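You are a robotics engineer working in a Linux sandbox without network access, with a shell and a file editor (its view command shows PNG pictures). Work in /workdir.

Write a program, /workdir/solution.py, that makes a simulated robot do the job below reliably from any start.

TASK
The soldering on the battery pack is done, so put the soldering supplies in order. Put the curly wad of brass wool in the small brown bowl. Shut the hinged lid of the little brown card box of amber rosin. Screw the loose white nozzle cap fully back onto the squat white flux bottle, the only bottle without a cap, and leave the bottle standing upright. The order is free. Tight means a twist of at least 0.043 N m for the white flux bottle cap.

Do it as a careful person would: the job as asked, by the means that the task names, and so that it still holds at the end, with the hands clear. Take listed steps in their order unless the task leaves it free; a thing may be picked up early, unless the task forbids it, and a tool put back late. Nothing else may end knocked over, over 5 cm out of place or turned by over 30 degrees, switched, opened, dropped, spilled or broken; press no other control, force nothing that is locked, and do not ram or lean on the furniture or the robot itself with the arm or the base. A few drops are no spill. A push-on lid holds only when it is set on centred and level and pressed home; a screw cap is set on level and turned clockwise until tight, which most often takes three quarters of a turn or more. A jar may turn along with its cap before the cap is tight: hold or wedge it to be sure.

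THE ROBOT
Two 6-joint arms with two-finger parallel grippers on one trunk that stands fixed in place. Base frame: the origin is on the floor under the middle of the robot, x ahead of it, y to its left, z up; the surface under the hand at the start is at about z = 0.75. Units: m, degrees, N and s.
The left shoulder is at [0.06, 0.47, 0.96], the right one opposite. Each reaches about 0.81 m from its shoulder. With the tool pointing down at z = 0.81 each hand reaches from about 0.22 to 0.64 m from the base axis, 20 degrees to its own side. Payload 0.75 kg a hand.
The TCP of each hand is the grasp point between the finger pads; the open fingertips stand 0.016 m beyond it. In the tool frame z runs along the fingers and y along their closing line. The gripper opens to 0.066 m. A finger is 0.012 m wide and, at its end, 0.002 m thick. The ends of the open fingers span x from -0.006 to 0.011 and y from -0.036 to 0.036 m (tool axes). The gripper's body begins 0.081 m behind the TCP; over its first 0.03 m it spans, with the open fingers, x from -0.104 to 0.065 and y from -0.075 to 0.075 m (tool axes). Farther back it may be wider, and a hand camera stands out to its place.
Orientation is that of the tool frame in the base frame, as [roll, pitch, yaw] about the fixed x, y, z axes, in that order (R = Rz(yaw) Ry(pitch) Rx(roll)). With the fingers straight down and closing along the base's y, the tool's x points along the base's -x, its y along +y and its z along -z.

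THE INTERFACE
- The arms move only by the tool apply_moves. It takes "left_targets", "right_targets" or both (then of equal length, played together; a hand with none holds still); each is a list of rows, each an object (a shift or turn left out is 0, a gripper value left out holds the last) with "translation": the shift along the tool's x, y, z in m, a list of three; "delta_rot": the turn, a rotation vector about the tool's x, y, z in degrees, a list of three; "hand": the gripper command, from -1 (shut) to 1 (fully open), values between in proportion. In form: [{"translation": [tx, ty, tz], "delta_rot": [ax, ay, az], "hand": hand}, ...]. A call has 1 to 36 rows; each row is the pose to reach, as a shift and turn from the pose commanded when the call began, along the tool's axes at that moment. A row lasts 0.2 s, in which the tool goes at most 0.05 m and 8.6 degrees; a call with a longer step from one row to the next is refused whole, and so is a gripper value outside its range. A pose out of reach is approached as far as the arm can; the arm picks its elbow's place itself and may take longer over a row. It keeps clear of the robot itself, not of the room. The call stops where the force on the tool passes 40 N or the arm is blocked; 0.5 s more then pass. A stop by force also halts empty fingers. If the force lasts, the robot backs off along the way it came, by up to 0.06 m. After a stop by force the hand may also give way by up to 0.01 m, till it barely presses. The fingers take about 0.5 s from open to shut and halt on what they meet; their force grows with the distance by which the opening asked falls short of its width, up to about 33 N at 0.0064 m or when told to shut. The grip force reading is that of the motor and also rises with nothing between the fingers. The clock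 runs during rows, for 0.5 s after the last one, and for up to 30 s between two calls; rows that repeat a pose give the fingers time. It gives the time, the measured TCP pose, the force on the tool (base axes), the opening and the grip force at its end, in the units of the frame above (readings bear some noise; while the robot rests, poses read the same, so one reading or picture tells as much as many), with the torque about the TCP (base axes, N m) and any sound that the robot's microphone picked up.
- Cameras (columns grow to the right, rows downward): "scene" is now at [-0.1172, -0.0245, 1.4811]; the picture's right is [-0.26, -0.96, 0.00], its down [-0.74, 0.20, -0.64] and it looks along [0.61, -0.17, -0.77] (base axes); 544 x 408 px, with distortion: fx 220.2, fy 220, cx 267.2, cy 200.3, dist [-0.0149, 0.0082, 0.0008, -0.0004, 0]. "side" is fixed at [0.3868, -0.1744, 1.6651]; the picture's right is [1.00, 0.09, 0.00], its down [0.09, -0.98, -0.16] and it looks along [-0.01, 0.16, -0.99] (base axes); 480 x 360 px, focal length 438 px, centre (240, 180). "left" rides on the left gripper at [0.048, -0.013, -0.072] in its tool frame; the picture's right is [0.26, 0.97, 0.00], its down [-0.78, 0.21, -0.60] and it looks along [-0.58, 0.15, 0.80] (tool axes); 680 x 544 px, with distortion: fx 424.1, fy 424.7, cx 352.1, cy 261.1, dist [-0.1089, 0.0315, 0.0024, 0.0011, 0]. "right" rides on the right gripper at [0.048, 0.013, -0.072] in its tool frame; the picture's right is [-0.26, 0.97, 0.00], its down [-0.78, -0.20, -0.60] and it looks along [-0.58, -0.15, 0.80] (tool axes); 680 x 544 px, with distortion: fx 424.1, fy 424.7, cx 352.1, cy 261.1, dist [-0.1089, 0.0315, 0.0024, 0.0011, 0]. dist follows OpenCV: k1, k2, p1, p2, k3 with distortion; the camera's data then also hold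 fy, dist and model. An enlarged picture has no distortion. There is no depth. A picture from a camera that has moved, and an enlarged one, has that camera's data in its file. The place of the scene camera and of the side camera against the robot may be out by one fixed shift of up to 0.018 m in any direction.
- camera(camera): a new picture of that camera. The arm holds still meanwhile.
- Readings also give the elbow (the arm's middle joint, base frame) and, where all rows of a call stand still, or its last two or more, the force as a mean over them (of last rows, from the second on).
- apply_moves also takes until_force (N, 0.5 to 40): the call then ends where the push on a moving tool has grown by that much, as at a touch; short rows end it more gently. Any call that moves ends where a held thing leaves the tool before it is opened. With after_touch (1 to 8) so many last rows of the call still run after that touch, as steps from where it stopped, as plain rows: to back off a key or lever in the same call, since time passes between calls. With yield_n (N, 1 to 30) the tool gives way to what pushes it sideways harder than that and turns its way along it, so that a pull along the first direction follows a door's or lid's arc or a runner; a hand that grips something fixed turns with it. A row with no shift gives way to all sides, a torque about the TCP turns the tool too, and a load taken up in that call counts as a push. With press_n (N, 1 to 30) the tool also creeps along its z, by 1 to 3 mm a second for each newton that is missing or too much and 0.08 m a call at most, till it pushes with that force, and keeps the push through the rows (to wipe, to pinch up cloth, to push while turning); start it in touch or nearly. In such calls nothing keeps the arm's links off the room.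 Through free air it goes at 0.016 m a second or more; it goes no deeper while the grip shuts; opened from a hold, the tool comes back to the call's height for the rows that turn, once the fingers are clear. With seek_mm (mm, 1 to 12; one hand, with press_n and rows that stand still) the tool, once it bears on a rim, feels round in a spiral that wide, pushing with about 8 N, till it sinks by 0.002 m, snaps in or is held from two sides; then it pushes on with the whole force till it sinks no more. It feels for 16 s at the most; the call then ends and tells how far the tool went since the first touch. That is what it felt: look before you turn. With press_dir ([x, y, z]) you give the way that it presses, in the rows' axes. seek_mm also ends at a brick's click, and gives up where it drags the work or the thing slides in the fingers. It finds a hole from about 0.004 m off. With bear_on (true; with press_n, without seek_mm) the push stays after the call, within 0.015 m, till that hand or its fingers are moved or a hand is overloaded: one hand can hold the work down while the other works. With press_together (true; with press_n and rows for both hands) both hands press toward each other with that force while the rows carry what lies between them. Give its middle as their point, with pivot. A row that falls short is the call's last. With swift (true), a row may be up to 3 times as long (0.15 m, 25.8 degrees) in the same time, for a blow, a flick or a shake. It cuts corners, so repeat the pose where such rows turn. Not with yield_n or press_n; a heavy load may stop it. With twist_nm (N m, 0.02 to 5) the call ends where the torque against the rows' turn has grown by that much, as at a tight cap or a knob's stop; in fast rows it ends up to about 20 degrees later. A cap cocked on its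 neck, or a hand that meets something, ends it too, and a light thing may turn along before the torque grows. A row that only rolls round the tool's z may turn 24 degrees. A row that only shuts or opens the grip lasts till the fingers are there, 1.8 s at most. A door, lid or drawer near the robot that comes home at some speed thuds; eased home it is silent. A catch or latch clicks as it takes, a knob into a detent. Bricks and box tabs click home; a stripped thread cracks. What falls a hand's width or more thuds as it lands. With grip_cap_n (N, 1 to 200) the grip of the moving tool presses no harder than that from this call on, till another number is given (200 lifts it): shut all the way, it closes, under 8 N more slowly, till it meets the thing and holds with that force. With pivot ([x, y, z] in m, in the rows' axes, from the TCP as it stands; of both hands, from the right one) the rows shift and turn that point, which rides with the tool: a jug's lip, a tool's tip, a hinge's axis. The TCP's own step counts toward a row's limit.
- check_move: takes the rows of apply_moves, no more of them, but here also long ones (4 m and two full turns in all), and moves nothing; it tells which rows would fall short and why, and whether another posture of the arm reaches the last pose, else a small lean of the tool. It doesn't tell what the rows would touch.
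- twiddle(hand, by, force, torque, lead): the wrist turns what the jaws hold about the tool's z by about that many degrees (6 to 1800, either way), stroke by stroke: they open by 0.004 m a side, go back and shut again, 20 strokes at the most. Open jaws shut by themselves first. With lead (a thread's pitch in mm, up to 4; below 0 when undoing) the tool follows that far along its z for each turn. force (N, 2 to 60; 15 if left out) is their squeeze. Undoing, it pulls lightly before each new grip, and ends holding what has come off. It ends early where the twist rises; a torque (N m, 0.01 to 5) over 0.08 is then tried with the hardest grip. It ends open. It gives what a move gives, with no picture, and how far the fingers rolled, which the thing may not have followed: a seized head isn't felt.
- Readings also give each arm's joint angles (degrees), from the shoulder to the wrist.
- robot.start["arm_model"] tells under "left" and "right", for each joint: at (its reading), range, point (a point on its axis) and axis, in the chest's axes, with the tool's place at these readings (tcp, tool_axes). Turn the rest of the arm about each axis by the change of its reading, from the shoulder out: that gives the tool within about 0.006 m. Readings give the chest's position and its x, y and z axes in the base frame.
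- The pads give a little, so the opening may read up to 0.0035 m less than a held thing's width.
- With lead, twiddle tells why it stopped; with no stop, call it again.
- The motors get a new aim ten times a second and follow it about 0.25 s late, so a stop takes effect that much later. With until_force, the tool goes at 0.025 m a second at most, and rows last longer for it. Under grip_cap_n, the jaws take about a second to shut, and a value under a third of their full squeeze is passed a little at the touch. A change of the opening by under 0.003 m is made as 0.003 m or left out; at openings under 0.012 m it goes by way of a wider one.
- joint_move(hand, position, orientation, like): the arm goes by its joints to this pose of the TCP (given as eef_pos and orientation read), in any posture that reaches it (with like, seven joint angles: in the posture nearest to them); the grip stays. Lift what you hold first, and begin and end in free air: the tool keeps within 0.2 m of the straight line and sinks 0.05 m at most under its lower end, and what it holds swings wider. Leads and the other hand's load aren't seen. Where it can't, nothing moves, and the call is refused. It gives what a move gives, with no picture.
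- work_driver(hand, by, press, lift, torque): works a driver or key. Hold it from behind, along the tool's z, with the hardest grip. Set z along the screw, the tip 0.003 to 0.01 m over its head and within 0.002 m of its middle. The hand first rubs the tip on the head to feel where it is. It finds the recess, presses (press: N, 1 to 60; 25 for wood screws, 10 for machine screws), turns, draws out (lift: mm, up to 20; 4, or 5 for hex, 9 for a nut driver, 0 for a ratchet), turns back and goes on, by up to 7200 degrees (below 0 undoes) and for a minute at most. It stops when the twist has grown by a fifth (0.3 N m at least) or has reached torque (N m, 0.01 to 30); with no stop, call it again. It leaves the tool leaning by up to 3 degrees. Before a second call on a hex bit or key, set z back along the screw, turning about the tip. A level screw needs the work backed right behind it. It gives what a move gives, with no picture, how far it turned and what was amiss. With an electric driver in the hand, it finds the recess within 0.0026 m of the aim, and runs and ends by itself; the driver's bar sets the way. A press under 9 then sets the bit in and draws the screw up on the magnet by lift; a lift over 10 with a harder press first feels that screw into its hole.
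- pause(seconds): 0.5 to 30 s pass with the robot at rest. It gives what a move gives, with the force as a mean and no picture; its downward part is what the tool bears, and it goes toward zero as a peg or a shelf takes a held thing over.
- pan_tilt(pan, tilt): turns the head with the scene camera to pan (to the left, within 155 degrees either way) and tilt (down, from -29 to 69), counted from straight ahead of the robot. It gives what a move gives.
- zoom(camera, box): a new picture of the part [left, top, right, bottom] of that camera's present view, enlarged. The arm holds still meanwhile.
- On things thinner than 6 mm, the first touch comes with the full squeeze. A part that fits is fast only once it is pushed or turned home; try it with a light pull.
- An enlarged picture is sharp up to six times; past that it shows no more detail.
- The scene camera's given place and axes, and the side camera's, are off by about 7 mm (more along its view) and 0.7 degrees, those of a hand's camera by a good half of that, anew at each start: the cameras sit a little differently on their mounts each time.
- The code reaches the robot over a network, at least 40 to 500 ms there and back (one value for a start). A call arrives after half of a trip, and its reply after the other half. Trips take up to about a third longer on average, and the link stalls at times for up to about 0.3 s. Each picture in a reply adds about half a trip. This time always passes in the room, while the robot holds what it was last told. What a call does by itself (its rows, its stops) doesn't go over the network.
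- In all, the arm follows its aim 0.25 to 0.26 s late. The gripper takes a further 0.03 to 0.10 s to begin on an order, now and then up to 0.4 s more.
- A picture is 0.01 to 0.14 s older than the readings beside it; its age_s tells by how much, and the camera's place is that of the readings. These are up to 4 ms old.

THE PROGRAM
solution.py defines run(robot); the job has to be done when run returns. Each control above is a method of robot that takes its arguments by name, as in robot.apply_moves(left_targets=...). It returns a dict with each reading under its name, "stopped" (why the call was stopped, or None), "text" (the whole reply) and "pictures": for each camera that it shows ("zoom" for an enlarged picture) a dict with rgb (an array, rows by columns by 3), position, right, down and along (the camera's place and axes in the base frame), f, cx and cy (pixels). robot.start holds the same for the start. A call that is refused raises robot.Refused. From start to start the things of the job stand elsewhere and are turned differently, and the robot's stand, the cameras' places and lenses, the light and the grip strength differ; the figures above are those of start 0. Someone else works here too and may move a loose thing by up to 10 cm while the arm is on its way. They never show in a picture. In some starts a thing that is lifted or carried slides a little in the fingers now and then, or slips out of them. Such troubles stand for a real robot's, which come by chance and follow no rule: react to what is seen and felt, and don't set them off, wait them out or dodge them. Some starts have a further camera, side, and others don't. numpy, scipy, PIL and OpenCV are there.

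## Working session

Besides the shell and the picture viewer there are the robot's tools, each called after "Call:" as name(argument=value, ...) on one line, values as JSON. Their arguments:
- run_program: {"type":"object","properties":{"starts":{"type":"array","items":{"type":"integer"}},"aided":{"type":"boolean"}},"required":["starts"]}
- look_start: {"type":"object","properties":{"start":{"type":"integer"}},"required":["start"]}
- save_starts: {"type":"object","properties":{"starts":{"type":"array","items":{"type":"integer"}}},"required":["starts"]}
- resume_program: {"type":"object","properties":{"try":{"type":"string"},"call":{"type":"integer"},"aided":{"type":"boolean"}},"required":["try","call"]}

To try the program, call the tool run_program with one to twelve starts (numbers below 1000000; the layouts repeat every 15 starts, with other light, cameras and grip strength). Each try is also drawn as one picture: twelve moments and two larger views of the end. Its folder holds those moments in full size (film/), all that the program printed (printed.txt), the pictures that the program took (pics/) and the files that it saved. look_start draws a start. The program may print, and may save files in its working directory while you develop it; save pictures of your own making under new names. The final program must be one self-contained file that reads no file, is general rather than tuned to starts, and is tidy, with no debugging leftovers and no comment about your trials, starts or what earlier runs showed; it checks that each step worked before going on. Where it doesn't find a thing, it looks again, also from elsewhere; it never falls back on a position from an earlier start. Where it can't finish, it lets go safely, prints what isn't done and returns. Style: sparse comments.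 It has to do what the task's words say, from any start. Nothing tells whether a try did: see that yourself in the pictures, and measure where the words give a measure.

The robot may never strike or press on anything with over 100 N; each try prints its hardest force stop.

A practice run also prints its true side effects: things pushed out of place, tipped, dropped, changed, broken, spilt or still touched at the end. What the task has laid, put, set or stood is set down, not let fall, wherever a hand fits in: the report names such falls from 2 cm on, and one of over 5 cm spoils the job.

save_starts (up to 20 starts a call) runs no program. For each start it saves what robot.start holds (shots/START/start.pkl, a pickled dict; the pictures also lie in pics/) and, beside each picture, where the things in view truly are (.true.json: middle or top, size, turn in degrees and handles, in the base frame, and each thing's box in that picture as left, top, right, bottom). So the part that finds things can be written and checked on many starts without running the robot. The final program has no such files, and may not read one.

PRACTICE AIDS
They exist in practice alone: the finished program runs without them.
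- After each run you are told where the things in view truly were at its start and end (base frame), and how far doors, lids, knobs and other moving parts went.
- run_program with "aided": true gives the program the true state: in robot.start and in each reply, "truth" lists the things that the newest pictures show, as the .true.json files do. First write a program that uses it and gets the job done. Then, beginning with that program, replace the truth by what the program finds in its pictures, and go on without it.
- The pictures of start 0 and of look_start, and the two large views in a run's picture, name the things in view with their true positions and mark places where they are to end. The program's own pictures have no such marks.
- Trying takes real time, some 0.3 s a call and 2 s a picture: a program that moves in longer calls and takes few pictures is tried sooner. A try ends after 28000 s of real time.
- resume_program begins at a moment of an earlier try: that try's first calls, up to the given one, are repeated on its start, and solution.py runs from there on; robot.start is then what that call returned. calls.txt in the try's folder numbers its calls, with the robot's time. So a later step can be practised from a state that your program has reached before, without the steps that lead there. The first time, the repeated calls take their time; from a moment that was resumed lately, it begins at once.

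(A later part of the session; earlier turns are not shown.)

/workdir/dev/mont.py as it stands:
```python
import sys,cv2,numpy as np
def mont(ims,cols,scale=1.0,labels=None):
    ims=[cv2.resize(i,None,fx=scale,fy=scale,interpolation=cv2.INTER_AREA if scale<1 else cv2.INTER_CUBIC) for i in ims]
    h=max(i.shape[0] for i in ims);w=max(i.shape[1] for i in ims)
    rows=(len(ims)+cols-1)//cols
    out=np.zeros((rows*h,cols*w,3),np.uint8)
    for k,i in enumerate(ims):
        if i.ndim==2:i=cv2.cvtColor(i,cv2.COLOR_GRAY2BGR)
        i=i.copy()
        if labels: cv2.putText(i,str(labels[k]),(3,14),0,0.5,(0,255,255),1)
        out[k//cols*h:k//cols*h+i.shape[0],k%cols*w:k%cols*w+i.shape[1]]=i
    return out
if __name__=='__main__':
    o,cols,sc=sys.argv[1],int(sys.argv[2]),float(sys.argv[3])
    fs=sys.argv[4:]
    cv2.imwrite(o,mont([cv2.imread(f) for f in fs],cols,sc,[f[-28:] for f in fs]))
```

```bash
cd /workdir; ls runs/002_start0 runs/002_start0/pics; head -c 14000 runs/002_start0/printed.txt | grep -v '^left_\|^chest' | cut -c1-420
```

```text
runs/002_start0:
calls.txt
film
film.png
log.pkl
pics
printed.txt
solution.py

runs/002_start0/pics:
000_left.json
000_left.png
000_right.json
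000_right.png
000_scene.json
000_scene.png
000_side.json
000_side.png
004_right.json
004_right.png
005_zoom.json
005_zoom.png
007_right.json
007_right.png
010_right.json
010_right.png
012_right.json
012_right.png
014_right.json
014_right.png
016_right.json
016_right.png
019_right.json
019_right.png
021_right.json
021_right.png
023_right.json
023_right.png
026_right.json
026_right.png
027_zoom.json
027_zoom.png
030_right.json
030_right.png
032_right.json
032_right.png
035_right.json
035_right.png
037_right.json
037_right.png
<class 'list'> ['brass wool wad', 'brown scrap bowl', 'rosin box lid', 'white flux bottle', 'red balance wire', 'white balance wire', 'yellow balance wire', 'red power lead', 'bare battery pack', 'work lamp head', 'grey power lead', 'iron switch', 'solder wire', 'combination pliers', 'soldering iron', 'pliers handle']
{'stopped': None, 'text': 'right hand would fall short: row 9, 10, 11, 12, 13, 14, 15 (row 9: the arm is stretched; short by 0.004 m and 0.0 degrees; no clear posture reaches the last pose from here)', 'right hand would fall short': 'row 9, 10, 11, 12, 13, 14, 15 (row 9: the arm is stretched; short by 0.004 m and 0.0 degrees; no clear posture reaches the last pose from here)', 'truth': [{'name': 'brass wool wad', 'ce
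t: 1.3
right_eef_pos: [0.3081, -0.1752, 1.0936]
right_orientation: [-179.5, -0.3, -179.9]
right_ft_force: [0.5, 2.1, 0.9]
right_moment: [0.0, 0.04, -0.05]
right_grip_width: 0.066
right_gripper_force: 0.1
right_joint angles: [50.0, 5.9, 0.0, 76.2, -0.1, 98.5, 49.9]
right_elbow: [0.118, -0.401, 1.252]
head pan, tilt: [-8.0, 48.1] []
3 right t 3.1 cmd [ 0.4  -0.2   0.98] err mm [-2.2  1.3  2.8] deg [ 0.7 -0.1 -0.3] F [-14.3, -11.0, -6.0] M [0.3, -0.25, -0.02] w 0.066 0.0 None []
t: 3.1
right_eef_pos: [0.3978, -0.1987, 0.9828]
right_orientation: [179.5, -14.5, -142.2]
right_ft_force: [-14.3, -11.0, -6.0]
right_moment: [0.3, -0.25, -0.02]
right_grip_width: 0.066
right_gripper_force: 0.0
right_joint angles: [38.5, 25.9, 0.0, 69.4, 0.6, 99.2, 0.7]
right_elbow: [0.2051, -0.3549, 1.204]
right joints allow a turn about the tool's z of: [170.0, -170.0]
head pan, tilt: [-8.0, 48.1]
3.99 times; it has an f, cx and cy of its own {'position': array([-0.1118, -0.0134,  1.4852]), 'right': array([-0.1391, -0.9903,  0.    ]), 'down': array([-0.737 ,  0.1035, -0.6679]), 'along': array([ 0.6614, -0.0929, -0.7443]), 'f': 878.8, 'cx': 268.5, 'cy': 202.1, 'age_s': 0.052, 'rgb': (410, 544, 3)}
6 right t 4.8 cmd [ 0.45 -0.16  0.9 ] err mm [-2.  -1.3  3.6] deg [-0.   0.4  0.1] F [-14.7, -12.0, -1.1] M [-0.22, 0.36, -0.03] w 0.066 0.1 None []
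8 right t 6.2 cmd [ 0.5  -0.14  0.85] err mm [-2.6  1.1  2.6] deg [-0.1  0.4  0.1] F [-16.5, -12.4, 0.7] M [-0.15, 0.31, -0.07] w 0.066 0.0 None []
10 right t 7.5 cmd [ 0.535 -0.12   0.81 ] err mm [-0.4  3.5  6.7] deg [ 0.1 -0.   0.2] F [2.7, 3.4, 4.4] M [-0.23, 0.24, -0.06] w 0.066 0.1 None []
12 right t 8.9 cmd [ 0.53 -0.12  0.87] err mm [ -4.1  -2.4 -22.8] deg [-1.2  1.9  0.1] F [-0.1, 0.1, -7.9] M [0.31, -0.26, 0.03] w 0.066 0.0 None []
14 right t 10.3 cmd [ 0.55 -0.04  0.86] err mm [-1.8 -1.2  1.2] deg [-0.3  0.6 -0. ] F [-17.6, -14.3, 0.2] M [-0.1, 0.23, 0.01] w 0.066 0.0 None []
16 right t 11.8 cmd [ 0.46 -0.06  0.83] err mm [ -0.3  -1.4 -18.7] deg [-0.9  1.1  0. ] F [16.6, 14.3, -6.1] M [0.29, -0.27, 0.04] w 0.066 0.1 None []
18 right t 13.5 cmd [0.45 0.05 0.83] err mm [ 0.1 -0.7  2.6] deg [ 0.   0.  -0.1] F [-17.1, -24.2, 1.4] M [0.27, -0.28, -0.01] w 0.066 0.1 None []
20 right t 16.0 cmd [ 0.44 -0.17  0.83] err mm [ -2.8  -0.6 -12.4] deg [-0.7  1.4  0.1] F [12.7, 9.6, -6.4] M [-0.23, 0.41, -0.01] w 0.066 0.1 None []
22 right t 17.4 cmd [ 0.48 -0.16  0.8 ] err mm [-11.5   1.5  16.8] deg [-4.8  5.6  0.5] F [2.5, 0.5, 4.6] M [-0.1, 0.28, 0.15] w 0.066 0.1 None []
taken
25 right t 19.8 cmd [ 0.44 -0.17  0.85] err mm [-6.7  1.3 17. ] deg [-4.4  5.6  0.2] F [-13.3, -11.8, 0.1] M [0.15, -0.2, 0.03] w 0.066 0.1 None []
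26 right t 20.8 cmd [ 0.44 -0.17  0.85] err mm [-6.8  1.3 17.2] deg [-4.5  5.7  0.2] F [-9.5, -8.2, 0.0] M [0.24, -0.26, 0.03] w 0.033 0.1 None []
28 right t 21.9 cmd [ 0.44 -0.17  0.85] err mm [-6.8  1.4 17.2] deg [-4.5  5.7  0.2] F [-9.3, -8.0, -0.5] M [0.26, -0.3, -0.01] w 0.0169 0.1 None []
30 right t 23.1 cmd [ 0.44 -0.17  0.85] err mm [-6.9  1.5 17.2] deg [-4.5  5.7  0.2] F [-10.3, -9.0, 0.1] M [0.26, -0.28, 0.01] w 0.0 25.9 None []
32 right t 24.9 cmd [ 0.44 -0.17  0.85] err mm [-6.9  1.6 17.2] deg [-4.5  5.7  0.2] F [0.5, -0.5, 0.4] M [0.05, 0.01, 0.0] w 0.066 0.0 None []
34 right t 25.9 cmd [ 0.441 -0.17   0.85 ] err mm [-7.6  1.8 16.9] deg [-4.6  5.9  0.2] F [-13.1, -10.7, 0.8] M [0.05, -0.01, -0.02] w 0.066 0.0 None []
35 right t 26.7 cmd [ 0.442 -0.17   0.85 ] err mm [-7.3  2.7 17.2] deg [-4.5  5.7  0.2] F [-15.3, -11.6, 0.9] M [0.3, -0.29, -0.05] w 0.066 0.0 None []
36 right t 27.5 cmd [ 0.443 -0.17   0.85 ] err mm [-8.1  2.8 17.3] deg [-4.5  5.7  0.2] F [-14.6, -11.5, 0.5] M [0.25, -0.26, -0.01] w 0.066 0.0 None []
37 right t 28.3 cmd [ 0.444 -0.17   0.85 ] err mm [-8.3  3.2 16.3] deg [-4.5  5.7  0.2] F [-15.4, -11.9, -1.1] M [0.32, -0.3, -0.05] w 0.066 0.0 None []
38 right t 29.1 cmd [ 0.446 -0.17   0.85 ] err mm [-8.4  3.2 16.7] deg [-4.5  5.7  0.2] F [-15.4, -10.6, -0.1] M [0.31, -0.3, -0.02] w 0.066 0.0 None []
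39 right t 29.9 cmd [ 0.448 -0.17   0.85 ] err mm [-8.3  3.5 15.3] deg [-4.5  5.9  0.2] F [-15.8, -11.3, 0.3] M [0.33, -0.26, -0.07] w 0.066 0.1 None []
40 right t 30.7 cmd [ 0.447 -0.17   0.85 ] err mm [-7.1  3.6 15.3] deg [-4.5  5.9  0.2] F [-15.0, -11.5, -0.4] M [0.33, -0.28, -0.08] w 0.066 0.0 None []
41 right t 31.5 cmd [ 0.446 -0.17   0.85 ] err mm [-6.1  3.5 15.3] deg [-4.5  5.9  0.2] F [-3.0, -2.1, 0.3] M [0.17, -0.14, -0.04] w 0.066 0.0 None []
42 right t 32.3 cmd [ 0.445 -0.17   0.85 ] err mm [-5.2  3.5 15.1] deg [-4.5  5.9  0.2] F [4.2, 3.5, 3.5] M [0.04, 0.0, -0.04] w 0.066 0.0 None []
43 right t 33.1 cmd [ 0.444 -0.17   0.85 ] err mm [-5.4  2.8 14. ] deg [-4.7  6.1  0.2] F [7.0, 4.2, 3.8] M [-0.16, 0.24, 0.0] w 0.066 0.0 None []
44 right t 33.9 cmd [ 0.442 -0.17   0.85 ] err mm [-5.9  1.9 11.8] deg [-5.   6.4  0.2] F [8.9, 6.6, 1.8] M [-0.22, 0.31, 0.03] w 0.066 0.1 None []
45 right t 34.7 cmd [ 0.44 -0.17  0.85] err mm [-6.1  1.9  8.9] deg [-5.1  6.5  0.3] F [11.2, 7.7, 0.7] M [-0.31, 0.35, 0.04] w 0.066 0.1 None []
46 right t 35.5 cmd [ 0.44  -0.169  0.85 ] err mm [-6.4  0.7  8.6] deg [-5.2  6.6  0.3] F [4.2, 2.5, -0.1] M [-0.1, 0.14, 0.02] w 0.066 0.0 None []
47 right t 36.3 cmd [ 0.44  -0.168  0.85 ] err mm [-7.3  0.6  8.8] deg [-5.2  6.6  0.3] F [4.4, 2.5, -0.4] M [-0.11, 0.12, 0.0] w 0.066 0.1 None []
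48 right t 37.3 cmd [ 0.44  -0.167  0.85 ] err mm [-7.6  0.   8.9] deg [-5.2  6.6  0.3] F [-0.1, -0.2, 0.0] M [-0.14, 0.13, -0.01] w 0.066 0.0 None []
49 right t 38.1 cmd [ 0.44  -0.166  0.85 ] err mm [-8.4  0.3  9.2] deg [-5.1  6.5  0.3] F [-7.5, -7.1, -2.6] M [0.01, -0.07, 0.03] w 0.066 0.1 None []
50 right t 38.9 cmd [ 0.44  -0.164  0.85 ] err mm [-7.   0.7 11.4] deg [-4.9  6.2  0.3] F [-10.0, -10.0, -2.6] M [0.24, -0.34, 0.03] w 0.066 0.0 None []
51 right t 39.7 cmd [ 0.44  -0.162  0.85 ] err mm [-6.3  0.7 13.5] deg [-4.8  5.9  0.3] F [-12.8, -11.3, -0.7] M [0.23, -0.36, 0.0] w 0.066 0.0 None []
52 right t 40.5 cmd [ 0.44  -0.163  0.85 ] err mm [-6.7  2.2 13.6] deg [-4.8  5.9  0.3] F [-7.5, -6.9, -1.5] M [0.19, -0.33, 0.03] w 0.066 0.1 None []
53 right t 41.3 cmd [ 0.44  -0.164  0.85 ] err mm [-6.7  3.2 13.6] deg [-4.8  5.9  0.3] F [-2.4, -2.5, 0.1] M [0.11, -0.2, 0.02] w 0.066 0.1 None []
54 right t 42.1 cmd [ 0.44  -0.165  0.85 ] err mm [-6.7  4.1 13.5] deg [-4.8  5.9  0.3] F [4.0, 3.5, 1.4] M [-0.04, -0.03, 0.01] w 0.066 0.1 None []
55 right t 43.0 cmd [ 0.44  -0.166  0.85 ] err mm [-7.4  4.3 12.5] deg [-4.9  6.1  0.3] F [7.0, 6.4, 1.6] M [-0.18, 0.18, 0.0] w 0.066 0.1 None []
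56 right t 43.8 cmd [ 0.44  -0.168  0.85 ] err mm [-7.7  3.8 10.6] deg [-5.   6.4  0.3] F [8.6, 8.4, 1.3] M [-0.3, 0.29, -0.03] w 0.066 0.1 None []
57 right t 44.6 cmd [ 0.44 -0.17  0.85] err mm [-8.1  3.9  9. ] deg [-5.2  6.6  0.2] F [11.2, 8.3, 1.9] M [-0.24, 0.32, -0.01] w 0.066 0.1 None []
58 right t 45.4 cmd [ 0.44  -0.17   0.851] err mm [-7.6  3.1  7.8] deg [-5.2  6.6  0.2] F [9.4, 7.3, -1.5] M [-0.02, 0.08, -0.03] w 0.066 0.0 None []
59 right t 46.2 cmd [ 0.44  -0.17   0.852] err mm [-7.6  3.   6.8] deg [-5.2  6.6  0.2] F [7.3, 7.0, -1.6] M [0.1, -0.09, -0.03] w 0.066 0.0 None []
60 right t 47.0 cmd [ 0.44  -0.17   0.853] err mm [-7.9  2.7  5.9] deg [-5.2  6.7  0.2] F [0.2, 0.9, -3.7] M [0.27, -0.3, -0.01] w 0.066 0.0 None []
61 right t 47.9 cmd [ 0.44  -0.17   0.854] err mm [-7.9  2.6  5.1] deg [-5.2  6.7  0.2] F [-2.2, -2.3, -4.0] M [0.29, -0.3, -0.09] w 0.066 0.1 None []
62 right t 48.7 cmd [ 0.44  -0.17   0.856] err mm [-8.4  2.1  3.7] deg [-5.4  6.9  0.2] F [-3.2, -2.8, -5.9] M [0.24, -0.28, -0.04] w 0.066 0.0 None []
63 right t 49.5 cmd [ 0.44  -0.17   0.858] err mm [-8.9  1.6  3. ] deg [-5.6  7.1  0.2] F [-4.6, -3.4, -6.3] M [0.28, -0.31, -0.01] w 0.066 0.0 None []
64 right t 50.3 cmd [ 0.44  -0.17   0.857] err mm [-8.7  1.7  4.4] deg [-5.6  7.1  0.2] F [-1.7, -0.6, -3.9] M [0.03, 0.01, -0.06] w 0.066 0.2 None []
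65 right t 51.1 cmd [ 0.44  -0.17   0.856] err mm [-8.5  1.9  5.8] deg [-5.5  7.   0.2] F [5.9, 4.4, -2.2] M [-0.23, 0.28, 0.01] w 0.066 0.0 None []
66 right t 51.9 cmd [ 0.44  -0.17   0.855] err mm [-8.3  2.1  6.8] deg [-5.4  6.9  0.2] F [5.6, 4.9, -1.5] M [-0.25, 0.27, -0.01] w 0.066 0.2 None []
67 right t 52.7 cmd [ 0.44  -0.17   0.854] err mm [-8.   2.3  7.8] deg [-5.4  6.8  0.2] F [4.1, 3.7, -0.5] M [-0.26, 0.33, -0.01] w 0.066 0.0 None []
68 right t 53.5 cmd [ 0.44  -0.17   0.852] err mm [-7.5  2.6  8.3] deg [-5.2  6.6  0.2] F [11.7, 9.1, 0.2] M [-0.28, 0.32, -0.03] w 0.066 0.1 None []
69 right t 54.3 cmd [ 0.44 -0.17  0.85] err mm [-6.9  3.1 10.3] deg [-5.1  6.5  0.2] F [8.9, 7.9, 1.3] M [-0.24, 0.31, -0.01] w 0.066 0.0 None []
70 right t 57.1 cmd [ 0.44 -0.17  0.85] err mm [-7.1  3.  10.1] deg [-5.1  6.5  0.2] F [6.6, 5.6, 1.5] M [-0.24, 0.26, 0.01] w 0.066 0.0 None []
71 right t 58.7 cmd [ 0.44 -0.17  0.85] err mm [-7.4  2.5  9.6] deg [-5.1  6.4  0.4] F [3.0, 2.9, -1.0] M [-0.04, 0.26, -0.03] w 0.066 0.1 None []
72 right t 60.3 cmd [ 0.44 -0.17  0.85] err mm [-7.4  2.5  9.6] deg [-5.2  6.5  0.5] F [4.0, 3.8, 0.5] M [-0.2, 0.18, -0.01] w 0.066 0.0 None []
73 right t 61.9 cmd [ 0.44 -0.17  0.85] err mm [-7.5  2.5  9.7] deg [-5.1  6.5  0.5] F [4.8, 4.3, 0.1] M [-0.24, 0.15, 0.05] w 0.066 0.1 None []
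74 right t 63.5 cmd [ 0.44 -0.17  0.85] err mm [-7.6  2.3  9.8] deg [-5.2  6.5 -0.3] F [5.6, 5.0, 0.1] M [-0.22, 0.26, 0.01] w 0.066 0.1 None []
75 right t 65.9 cmd [ 0.44 -0.17  0.85] err mm [-7.6  2.5 10. ] deg [-5.2  6.5 -0.2] F [5.6, 5.5, 1.5] M [-0.33, 0.3, 0.03] w 0.066 0.0 None []
76 right t 68.3 cmd [ 0.44 -0.17  0.85] err mm [-7.3  2.6  9.9] deg [-5.1  6.4 -0.4] F [7.0, 5.6, 0.1] M [0.01, 0.09, -0.
```

View /workdir/runs/002_start0/film.png

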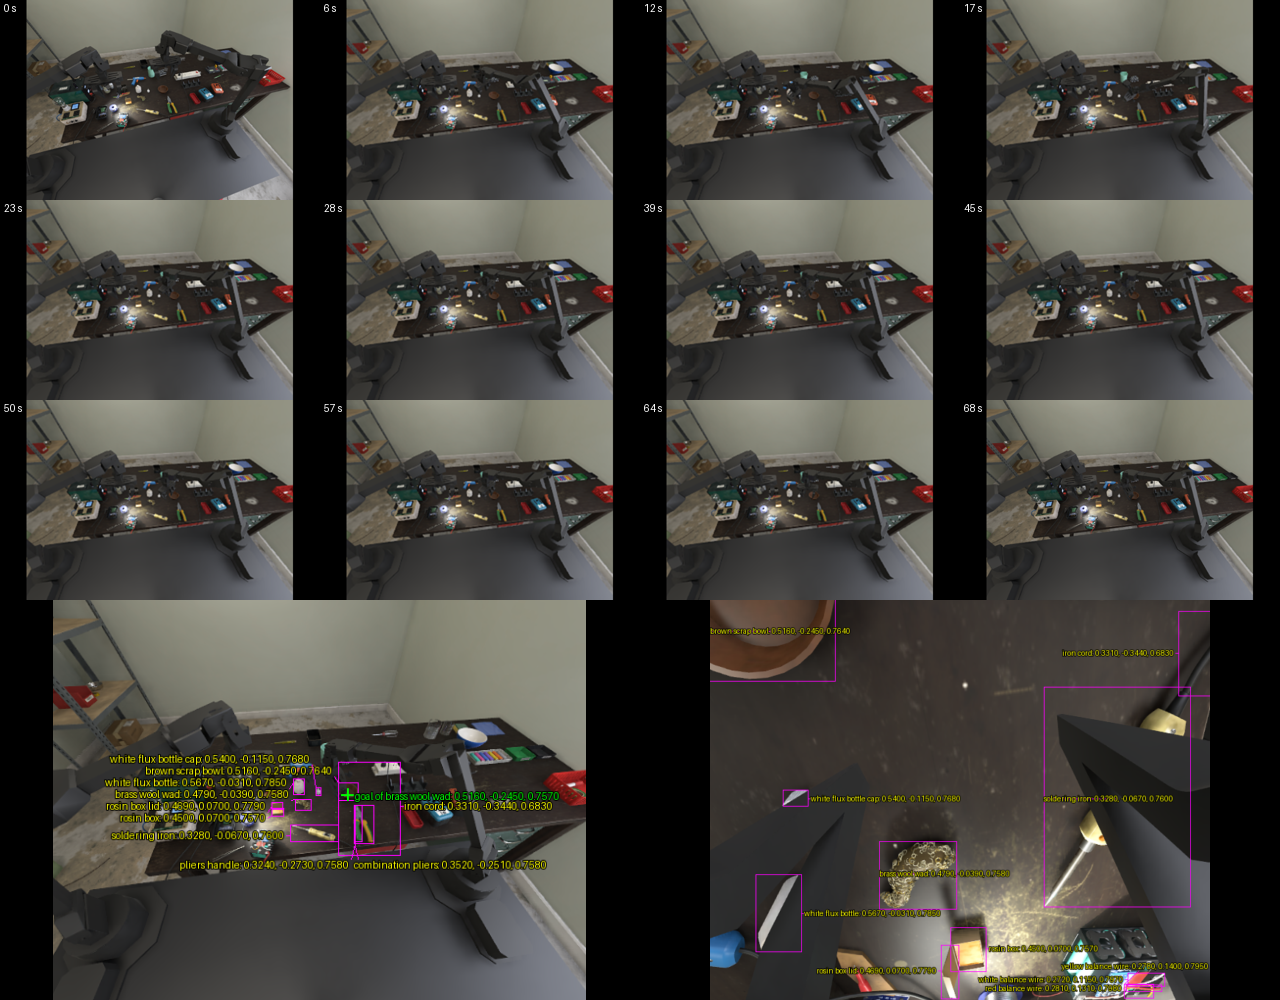

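```bash
cd /workdir; python3 -c "
import pickle
L=pickle.load(open('runs/002_start0/log.pkl','rb'))
print(L[22][2]['text']); print([k for k in L[22][2]])
for i,(n,kw,r,c) in enumerate(L[:27]):
    if n=='apply_moves': print(i,r['right_joint angles'])
print(L[4][2].keys())
"; cd runs/002_start0/pics; python3 ../../../dev/mont.py /workdir/view/a.png 3 0.9 004_right.png 005_zoom.png 007_right.png 010_right.png 012_right.png 016_right.png 019_right.png 021_right.png 026_right.png; head -30 ../calls.txt
```

```text
t: 17.4
left_eef_pos: [0.2709, 0.1051, 1.0779]
left_orientation: [179.5, -0.3, -180.0]
left_ft_force: [2.1, -1.2, 0.0]
left_moment: [0.1, 0.05, 0.0]
left_grip_width: 0.066
left_gripper_force: 0.0
left_joint angles: [60.0, 13.2, 0.0, 69.4, 0.1, 98.1, 60.0]
left_elbow: [0.1229, 0.3609, 1.2391]
right_eef_pos: [0.4685, -0.1585, 0.8168]
right_orientation: [180.0, 37.6, -139.5]
right_ft_force: [2.5, 0.5, 4.6]
right_moment: [-0.1, 0.28, 0.15]
right_grip_width: 0.066
right_gripper_force: 0.1
right_joint angles: [36.3, 27.6, 0.0, 110.5, 29.9, 5.1, -33.2]
right_elbow: [0.214, -0.3558, 1.1981]
right hand out of reach, approached as far as the arm can: row 3 (row 3: the arm can't take that pose from this posture; short by 0.003 m and 2.0 degrees)
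right joints allow a turn about the tool's z of: [220.0, -150.0]
chest position: [0.0001, -0.0, 0.96]
chest axes: [[1.0, 0.0, 0.0], [0.0, 1.0, 0.0], [0.0, 0.0, 1.0]]
head pan, tilt: [-8.0, 48.1]
['stopped', 'text', 't', 'left_eef_pos', 'left_orientation', 'left_ft_force', 'left_moment', 'left_grip_width', 'left_gripper_force', 'left_joint angles', 'left_elbow', 'right_eef_pos', 'right_orientation', 'right_ft_force', 'right_moment', 'right_grip_width', 'right_gripper_force', 'right_joint angles', 'right_elbow', 'right hand out of reach, approached as far as the arm can', "right joints allow a turn about the tool's z of", 'chest position', 'chest axes', 'head pan, tilt', 'truth', 'pictures']
3 [38.5, 25.9, 0.0, 69.4, 0.6, 99.2, 0.7]
6 [38.4, 39.5, 0.0, 60.9, 0.2, 90.1, 0.3]
8 [37.1, 46.5, 0.0, 57.1, 0.2, 76.8, -1.1]
10 [36.5, 47.3, 0.0, 64.2, 0.7, 53.5, -2.1]
12 [36.5, 44.1, 0.0, 63.7, 0.7, 59.4, -1.9]
14 [41.3, 51.9, 0.0, 48.7, 0.1, 55.1, 0.3]
16 [45.6, 47.8, 0.0, 63.4, 0.0, 60.2, 0.6]
18 [53.1, 57.7, 0.0, 41.9, 0.0, 60.5, 0.2]
20 [38.0, 27.0, 0.0, 103.1, 1.9, 31.5, -3.5]
22 [36.3, 27.6, 0.0, 110.5, 29.9, 5.1, -33.2]
25 [38.9, 35.6, 0.0, 74.7, 0.1, 76.8, 0.6]
26 [38.9, 35.7, 0.0, 74.5, 0.1, 77.1, 0.6]
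dict_keys(['stopped', 'text', 'taken', 'truth', 'pictures'])
1 0.1 s check_move
2 1.3 s pan_tilt
3 3.1 s apply_moves
4 3.2 s camera
5 3.4 s zoom
6 4.8 s apply_moves
7 4.9 s camera
8 6.2 s apply_moves
9 6.3 s camera
10 7.5 s apply_moves
11 7.6 s camera
12 8.9 s apply_moves
13 9.0 s camera
14 10.3 s apply_moves
15 10.4 s camera
16 11.8 s apply_moves
17 11.9 s camera
18 13.5 s apply_moves
19 13.6 s camera
20 16.0 s apply_moves
21 16.1 s camera
22 17.4 s apply_moves
23 17.4 s camera
24 17.6 s zoom
25 19.8 s apply_moves
26 20.8 s apply_moves
27 20.9 s camera
28 21.9 s apply_moves
29 22.0 s camera
30 23.1 s apply_moves
```

View /workdir/view/a.png

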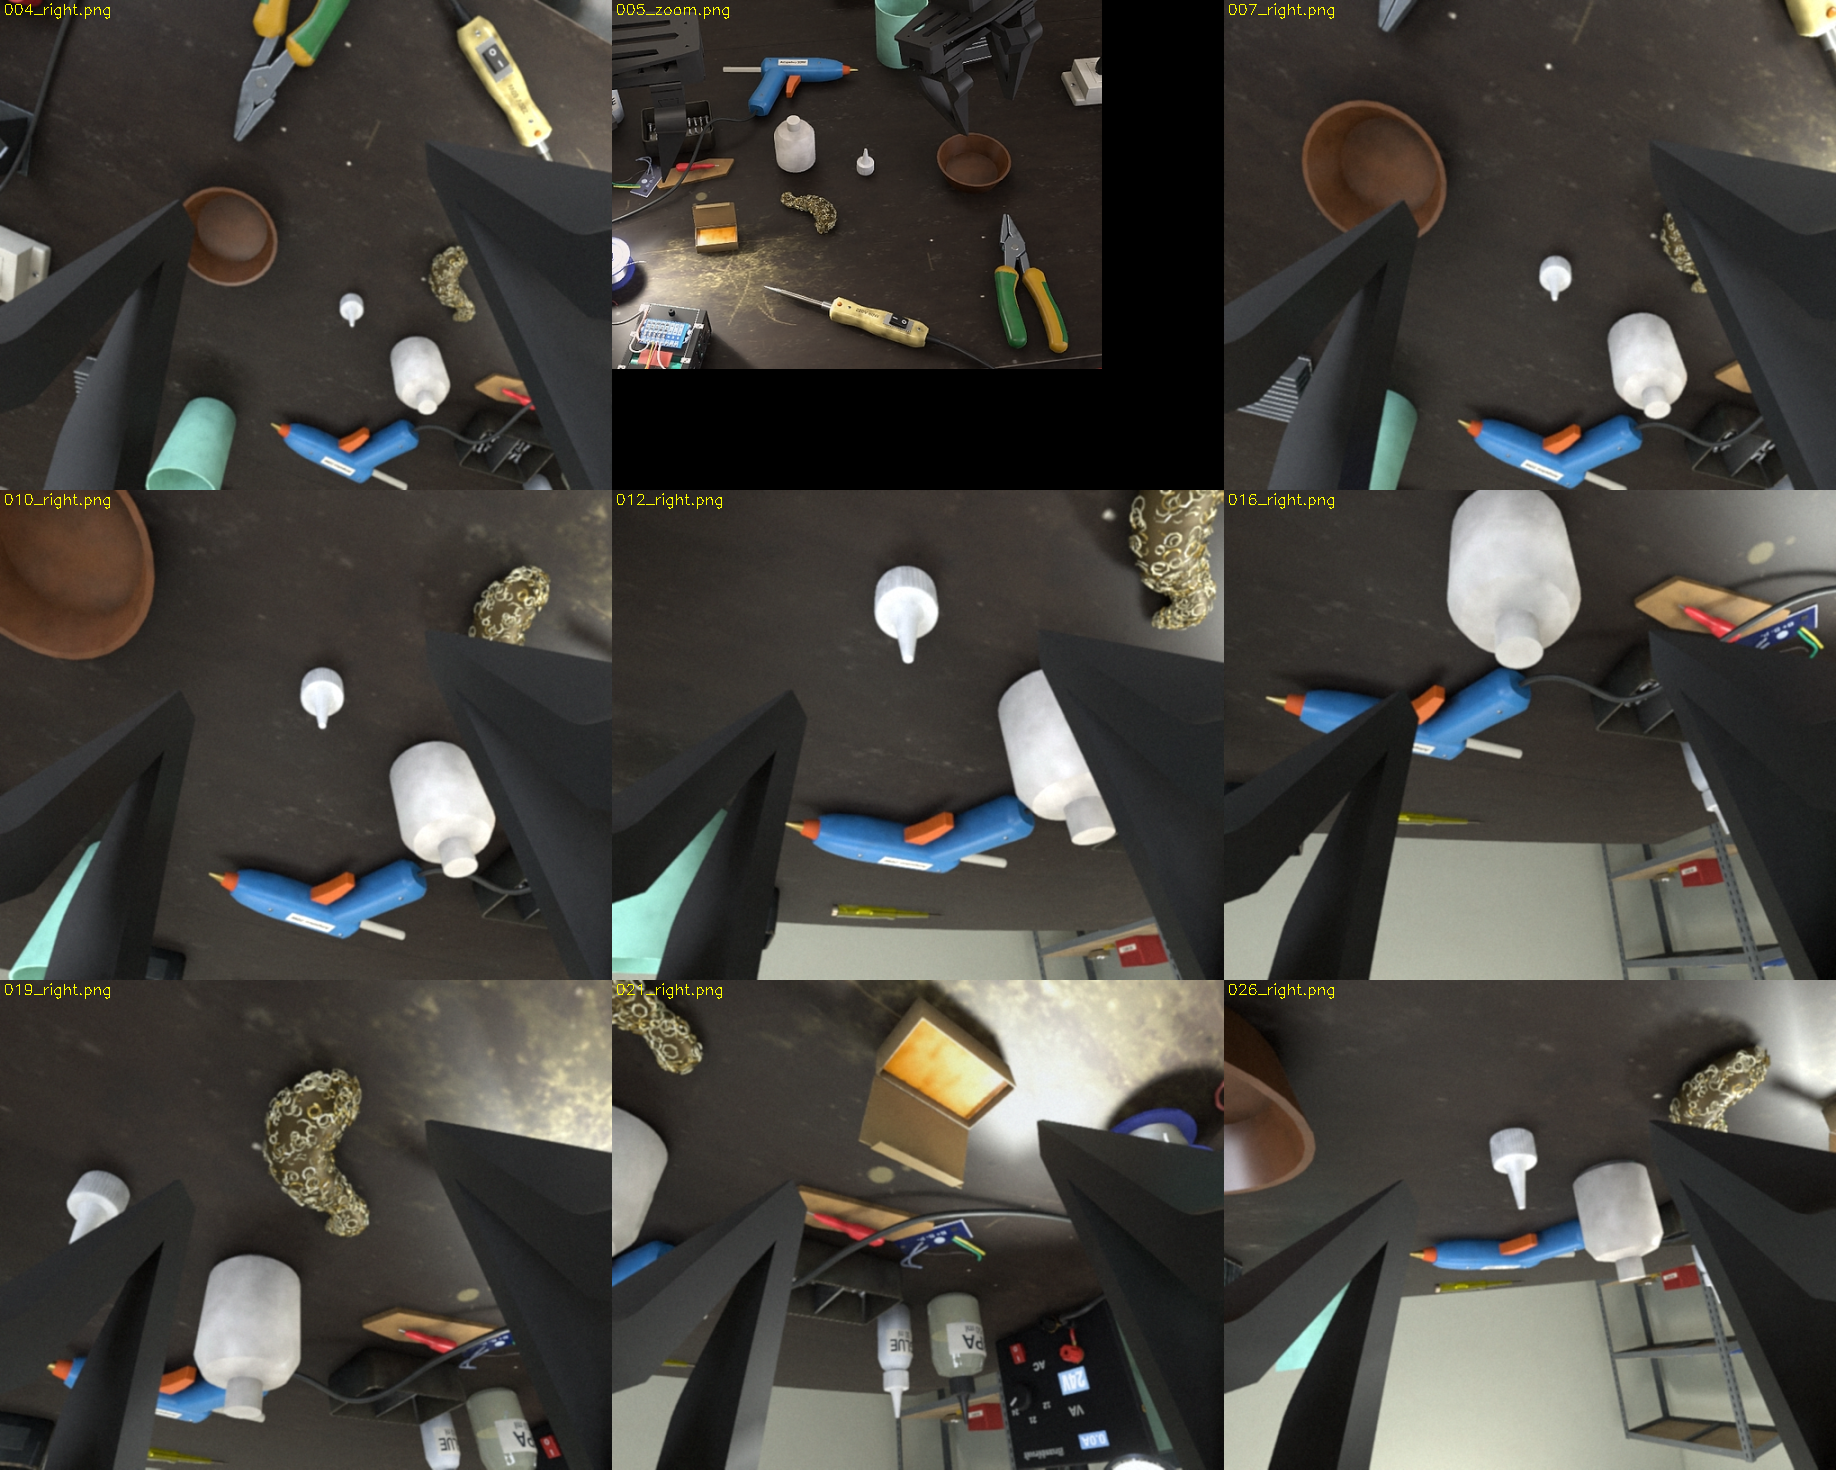

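```bash
cd /workdir; cat > dev/v0.py <<'E'
import pickle, numpy as np, cv2, sys
sys.path.insert(0,'dev')
from mont import mont
def proj(pic,P):
    R=np.array([pic['right'],pic['down'],pic['along']])
    q=(np.atleast_2d(P)-pic['position'])@R.T
    K=np.array([[pic['f'],0,pic['cx']],[0,pic.get('fy',pic['f']),pic['cy']],[0,0,1]])
    return cv2.projectPoints(q,np.zeros(3),np.zeros(3),K,np.array(pic.get('dist',np.zeros(5)),float))[0][:,0]
def circ(c,r,z):
    a=np.linspace(0,2*np.pi,40); return np.c_[c[0]+r*np.cos(a),c[1]+r*np.sin(a),z+0*a]
if __name__=='__main__':
    L=pickle.load(open('runs/002_start0/log.pkl','rb'))
    ims=[]
    for i in (4,5,9,11,15,24):
        pic=list(L[i][2]['pictures'].values())[0]
        im=pic['rgb'][...,::-1].copy()
        for c,r,z in [((.567,-.031),.024,.75),((.567,-.031),.024,.802),((.567,-.031),.0085,.82),((.54,-.115),.0105,.75),((.54,-.115),.0015,.786),((.516,-.245),.045,.777)]:
            cv2.polylines(im,[np.int32(proj(pic,circ(c,r,z))*16)],True,(0,255,0),1,cv2.LINE_AA,4)
        ims.append(im)
    cv2.imwrite('view/a.png',mont(ims,3,.9))
E
python3 dev/v0.py
```

```text
/workdir/dev/v0.py:18: RuntimeWarning: invalid value encountered in cast
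  cv2.polylines(im,[np.int32(proj(pic,circ(c,r,z))*16)],True,(0,255,0),1,cv2.LINE_AA,4)
```

View /workdir/view/a.png

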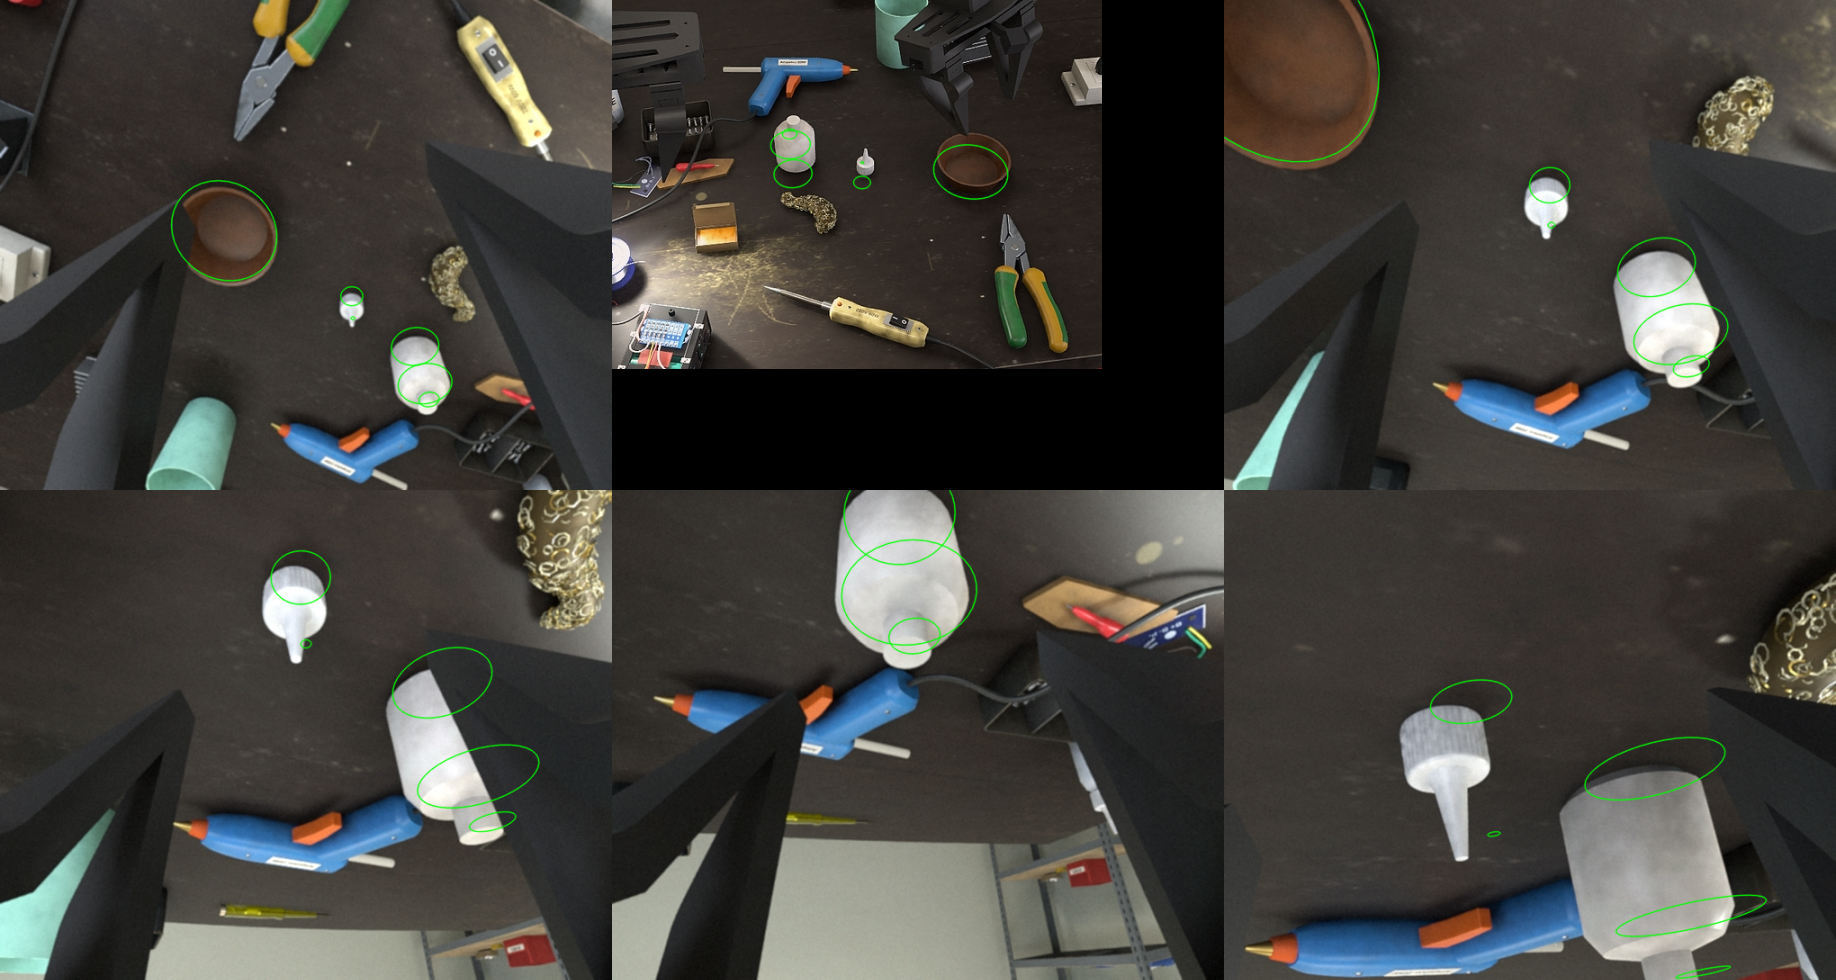

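```bash
cd /workdir; cat > dev/vis0.py <<'E'
import numpy as np, cv2
from scipy.spatial.transform import Rotation as Rot
from scipy.ndimage import map_coordinates
from scipy.optimize import least_squares
def unit(v):
    v=np.asarray(v,float); return v/np.linalg.norm(v,axis=-1,keepdims=True)
def rot(v): return Rot.from_rotvec(v).as_matrix()
class View:
    def __init__(s,pic):
        s.rgb=pic['rgb']; s.p=np.array(pic['position'],float)
        s.R=Rot.from_matrix(np.array([pic['right'],pic['down'],pic['along']]).T).as_matrix()
        s.K=np.array([[pic['f'],0,pic['cx']],[0,pic.get('fy',pic['f']),pic['cy']],[0,0,1.]])
        s.dist=np.array(pic.get('dist',np.zeros(5)),float)
        s.white=cv2.GaussianBlur(s.rgb.astype(np.float32),(0,0),.7).min(2)
    def project(s,P):
        q=(np.asarray(P)-s.p)@s.R
        z=np.maximum(q[...,2],1e-4)
        x,y=np.clip(q[...,0]/z,-3,3),np.clip(q[...,1]/z,-3,3)
        k1,k2,p1,p2,_=s.dist; r2=x*x+y*y; g=1+k1*r2+k2*r2*r2
        return np.stack([(x*g+2*p1*x*y+p2*(r2+2*x*x))*s.K[0,0]+s.K[0,2],(y*g+p1*(r2+2*y*y)+2*p2*x*y)*s.K[1,1]+s.K[1,2]],-1)
    def local_rays(s,uv):
        n=cv2.undistortPointsIter(np.asarray(uv,float).reshape(-1,1,2),s.K,s.dist,None,None,(3,20,1e-8))[:,0]
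        return unit(np.c_[n,np.ones(len(n))])
    def rays(s,uv): return s.local_rays(uv)@s.R.T
def clearance(prof,C,D):
    """least (ray radius - body radius) along rays, body frame"""
    sl=D[:,:2]/np.where(abs(D[:,2:])<1e-6,1e-6,D[:,2:])
    best=np.full(len(D),np.inf)
    for (r0,z0),(r1,z1) in zip(prof[:-1],prof[1:]):
        if z1-z0<1e-7: continue
        a=C[:2]+sl*(z0-C[2]); b=sl*(z1-z0); dr=r1-r0
        A=(b*b).sum(1)-dr*dr; B=(a*b).sum(1)-r0*dr
        for t in (0*A,0*A+1,np.clip(-B/np.where(abs(A)<1e-14,1e-14,A),0,1)):
            best=np.minimum(best,np.linalg.norm(a+b*t[:,None],axis=1)-(r0+dr*t))
    return best
def outline(prof,C,step):
    """silhouette points and outward normals of a turned body seen from C (body frame)"""
    prof=np.asarray(prof); P=[];T=[];O=[]
    d=np.hypot(*C[:2]); a0=np.arctan2(C[1],C[0])
    for r,z in prof:
        a=np.linspace(0,2*np.pi,max(10,int(2*np.pi*r/step)),endpoint=False)+a0
        c,s=np.cos(a),np.sin(a)
        P.append(np.c_[r*c,r*s,z+0*a]);T.append(np.c_[-s,c,0*a])
    for (r0,z0),(r1,z1) in zip(prof[:-1],prof[1:]):
        if z1-z0<1e-7: continue
        k=(r0+(r1-r0)*(C[2]-z0)/(z1-z0))/d
        if abs(k)>=1: continue
        n=max(1,int(np.hypot(r1-r0,z1-z0)/step*d/np.linalg.norm(C-[0,0,z0]))); t=(np.arange(n)+.5)/n
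        for a in (a0+np.arccos(k),a0-np.arccos(k)):
            e=np.array([np.cos(a),np.sin(a),0]); A=r0*e+[0,0,z0];B=r1*e+[0,0,z1]
            P.append(A+t[:,None]*(B-A));T.append(np.tile(B-A,(n,1)))
    P=np.vstack(P);N=unit(np.cross(np.vstack(T),P-C))
    f1=clearance(prof,C,P+5e-5*N-C)>0; f2=clearance(prof,C,P-5e-5*N-C)>0
    N[f2]*=-1; ok=f1^f2
    return P[ok],N[ok]
def edges(v,img,P,N,reach):
    uv=v.project(P); n=unit(v.project(P+1e-4*N)-uv)
    s=np.arange(-reach-3,reach+3.01,.5)
    pts=uv[:,None]+s[None,:,None]*n[:,None]
    val=map_coordinates(img,[pts[...,1],pts[...,0]],order=1,cval=np.nan)
    g=np.nan_to_num(val[:,:-4]-val[:,4:]); sg=s[2:-2]
    k=np.argmax((g*np.exp(-.5*(sg/reach)**2))[:,3:-3],1)+3; i=np.arange(len(k))
    w=np.stack([np.maximum(g[i,k+j]-.4*g[i,k],0) for j in range(-3,4)],1)+1e-9
    off=sg[k]+(w*np.arange(-3,4)).sum(1)/w.sum(1)*.5
    ok=(g[i,k]>15)&np.isfinite(val).all(1)
    return uv+off[:,None]*n,n,ok,off
E
cat > dev/ba0.py <<'E'
import pickle,sys
sys.path.insert(0,'dev')
from vis0 import *
from mont import mont
L=pickle.load(open('runs/002_start0/log.pkl','rb'))
def profs(s):
    s=s*1e-3
    return [np.array([(s[0],0),(s[1],s[2]),(s[1],s[3]),(s[4],s[5]),(s[6],s[7]),(s[6],.070)]),np.array([(s[8],0),(s[8],s[9]),(s[10],s[9]),(s[11],s[12])])]
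s0=np.array([22,24,3,48,19,55,8,59,10.5,13,4,1.5,36.])
pos=[np.array([.567,-.031,.75]),np.array([.54,-.115,.75])]
use={4:(0,1),7:(0,1),9:(0,1),13:(0,1),15:(0,),17:(0,),21:(0,1),23:(0,1),24:(0,1),11:(1,)}
V={i:View(list(L[i][2]['pictures'].values())[0]) for i in use}
P0={i:(V[i].p.copy(),V[i].R.copy()) for i in V}
X={i:np.array([-.004,0,.004,0,0,0]) for i in V}
def setp(i,x): V[i].p=P0[i][0]+x[:3];V[i].R=rot(x[3:])@P0[i][1]
s=s0.copy()
def fitview(i,reaches):
    v=V[i]
    for reach in reaches:
        setp(i,X[i]); A=[]
        for o in use[i]:
            P,N=outline(profs(s)[o],v.p-pos[o],.001); P=P+pos[o]
            e,n,ok,off=edges(v,v.white,P,N,reach); A.append((P[ok],e[ok],n[ok]))
        P,e,n=map(np.vstack,zip(*A))
        def f(x):
            setp(i,x); return np.r_[((v.project(P)-e)*n).sum(1),x[:3]/.01*reach/3,x[3:]/.05*reach/3]
        X[i]=least_squares(f,X[i],loss='cauchy',f_scale=reach/5,x_scale=[.001]*3+[.01]*3).x
    setp(i,X[i]); return A
from scipy.spatial import cKDTree
for it in range(5):
    A={i:fitview(i,(30,20,12,8,5,4) if it==0 else (5,4)) for i in V}
    def res(i,s):
        out=[]
        for o,(P,e,n) in zip(use[i],A[i]):
            v=V[i];Q,N=outline(profs(s)[o],v.p-pos[o],.0003);Q=Q+pos[o]
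            uv=v.project(Q);m=unit(v.project(Q+1e-4*N)-uv)
            k=cKDTree(uv).query(e)[1]; out.append(((uv[k]-e)*m[k]).sum(1))
        return np.concatenate(out)
    for gn in range(3):
        J=[];r=[];ids=list(V)
        for a,i in enumerate(ids):
            setp(i,X[i]);r0=res(i,s);j=np.zeros((len(r0),len(s)+6*len(ids)))
            for k in range(len(s)):
                d=np.eye(len(s))[k]*.1;j[:,k]=(res(i,s+d)-res(i,s-d))/.2
            for k in range(6):
                h=1e-4 if k<3 else 5e-4;d=np.eye(6)[k]*h
                setp(i,X[i]+d);r1=res(i,s);setp(i,X[i]-d);j[:,len(s)+6*a+k]=(r1-res(i,s))/2/h
            setp(i,X[i]);J.append(j);r.append(r0)
        J=np.vstack(J);r=np.concatenate(r);w=1/(1+(r/.5)**2)
        pr=np.r_[np.full(len(s),1.),np.tile([1/.01]*3+[1/.05]*3,len(ids))]**2
        x=np.r_[s-s0,np.concatenate([X[i] for i in ids])]
        d=-np.linalg.solve(J.T@(J*w[:,None])+np.diag(pr),J.T@(w*r)+pr*x)
        s+=d[:len(s)]
        for a,i in enumerate(ids):X[i]=X[i]+d[len(s)+6*a:][:6]
    print(np.round(s,2),np.median(abs(r)))
ims=[]
for i in V:
    setp(i,X[i]);v=V[i];print(i,use[i],np.round(X[i][:3]*1e3,1),np.round(np.degrees(X[i][3:]),1))
    for o in use[i]:
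        P,N=outline(profs(s)[o],v.p-pos[o],.001);uv=v.project(P+pos[o]);c=uv.mean(0);k=300/(np.ptp(uv,axis=0).max()*1.25)
        M=np.array([[k,0,150-k*c[0]],[0,k,150-k*c[1]]]);im=cv2.warpAffine(v.rgb[...,::-1],M,(300,300),flags=cv2.INTER_CUBIC)
        for q in uv*k+M[:,2]:cv2.circle(im,tuple(np.int32(np.round(q))),0,(0,0,255),-1)
        ims.append(im)
cv2.imwrite('view/a.png',mont(ims,6))
E
time python3 dev/ba0.py
```

```text
[21.28 24.54  3.9  46.3  19.57 54.11  8.11 58.59 10.65 13.12  4.74  1.59
 35.71] 0.15260132308299323
[20.8  24.62  3.79 46.16 19.71 53.98  8.14 57.6  10.69 13.18  4.8   1.6
 35.91] 0.10753605035669037
[20.51 24.64  3.69 46.09 19.75 53.91  8.14 57.5  10.72 13.16  4.81  1.61
 35.98] 0.10145227564991231
[19.87 24.65  3.57 46.03 19.78 53.83  8.14 57.43 10.74 13.14  4.82  1.61
 36.06] 0.09510905817813672
[18.41 24.66  3.47 45.98 19.79 53.77  8.13 57.37 10.75 13.13  4.82  1.62
 36.08] 0.0923817862151528
4 (0, 1) [-3.7  1.4  0.3] [-0.8  0.3  0.3]
7 (0, 1) [-3.1  2.2  1.1] [-1.   0.6  0.3]
9 (0, 1) [-3.5  2.7  1. ] [-1.2  0.7  0.2]
13 (0, 1) [-3.5  2.5  0.4] [-1.2  0.8  0.3]
15 (0,) [-4.   1.1 -1.3] [-1.   0.5  0.6]
17 (0,) [-2.8  1.5  1.5] [-1.1  0.9  0.5]
21 (0, 1) [-3.7  2.7 -0.6] [-0.9  0.6  0.5]
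23 (0, 1) [-3.8  4.4 -1.8] [-0.5  0.8  1.1]
24 (0, 1) [-4.5  4.6 -1. ] [-0.5  0.9  0.8]
11 (1,) [-5.5  1.7 -0.1] [-0.7  0.2  0.2]
real	0m31.799s
user	0m33.162s
sys	0m0.208s
```

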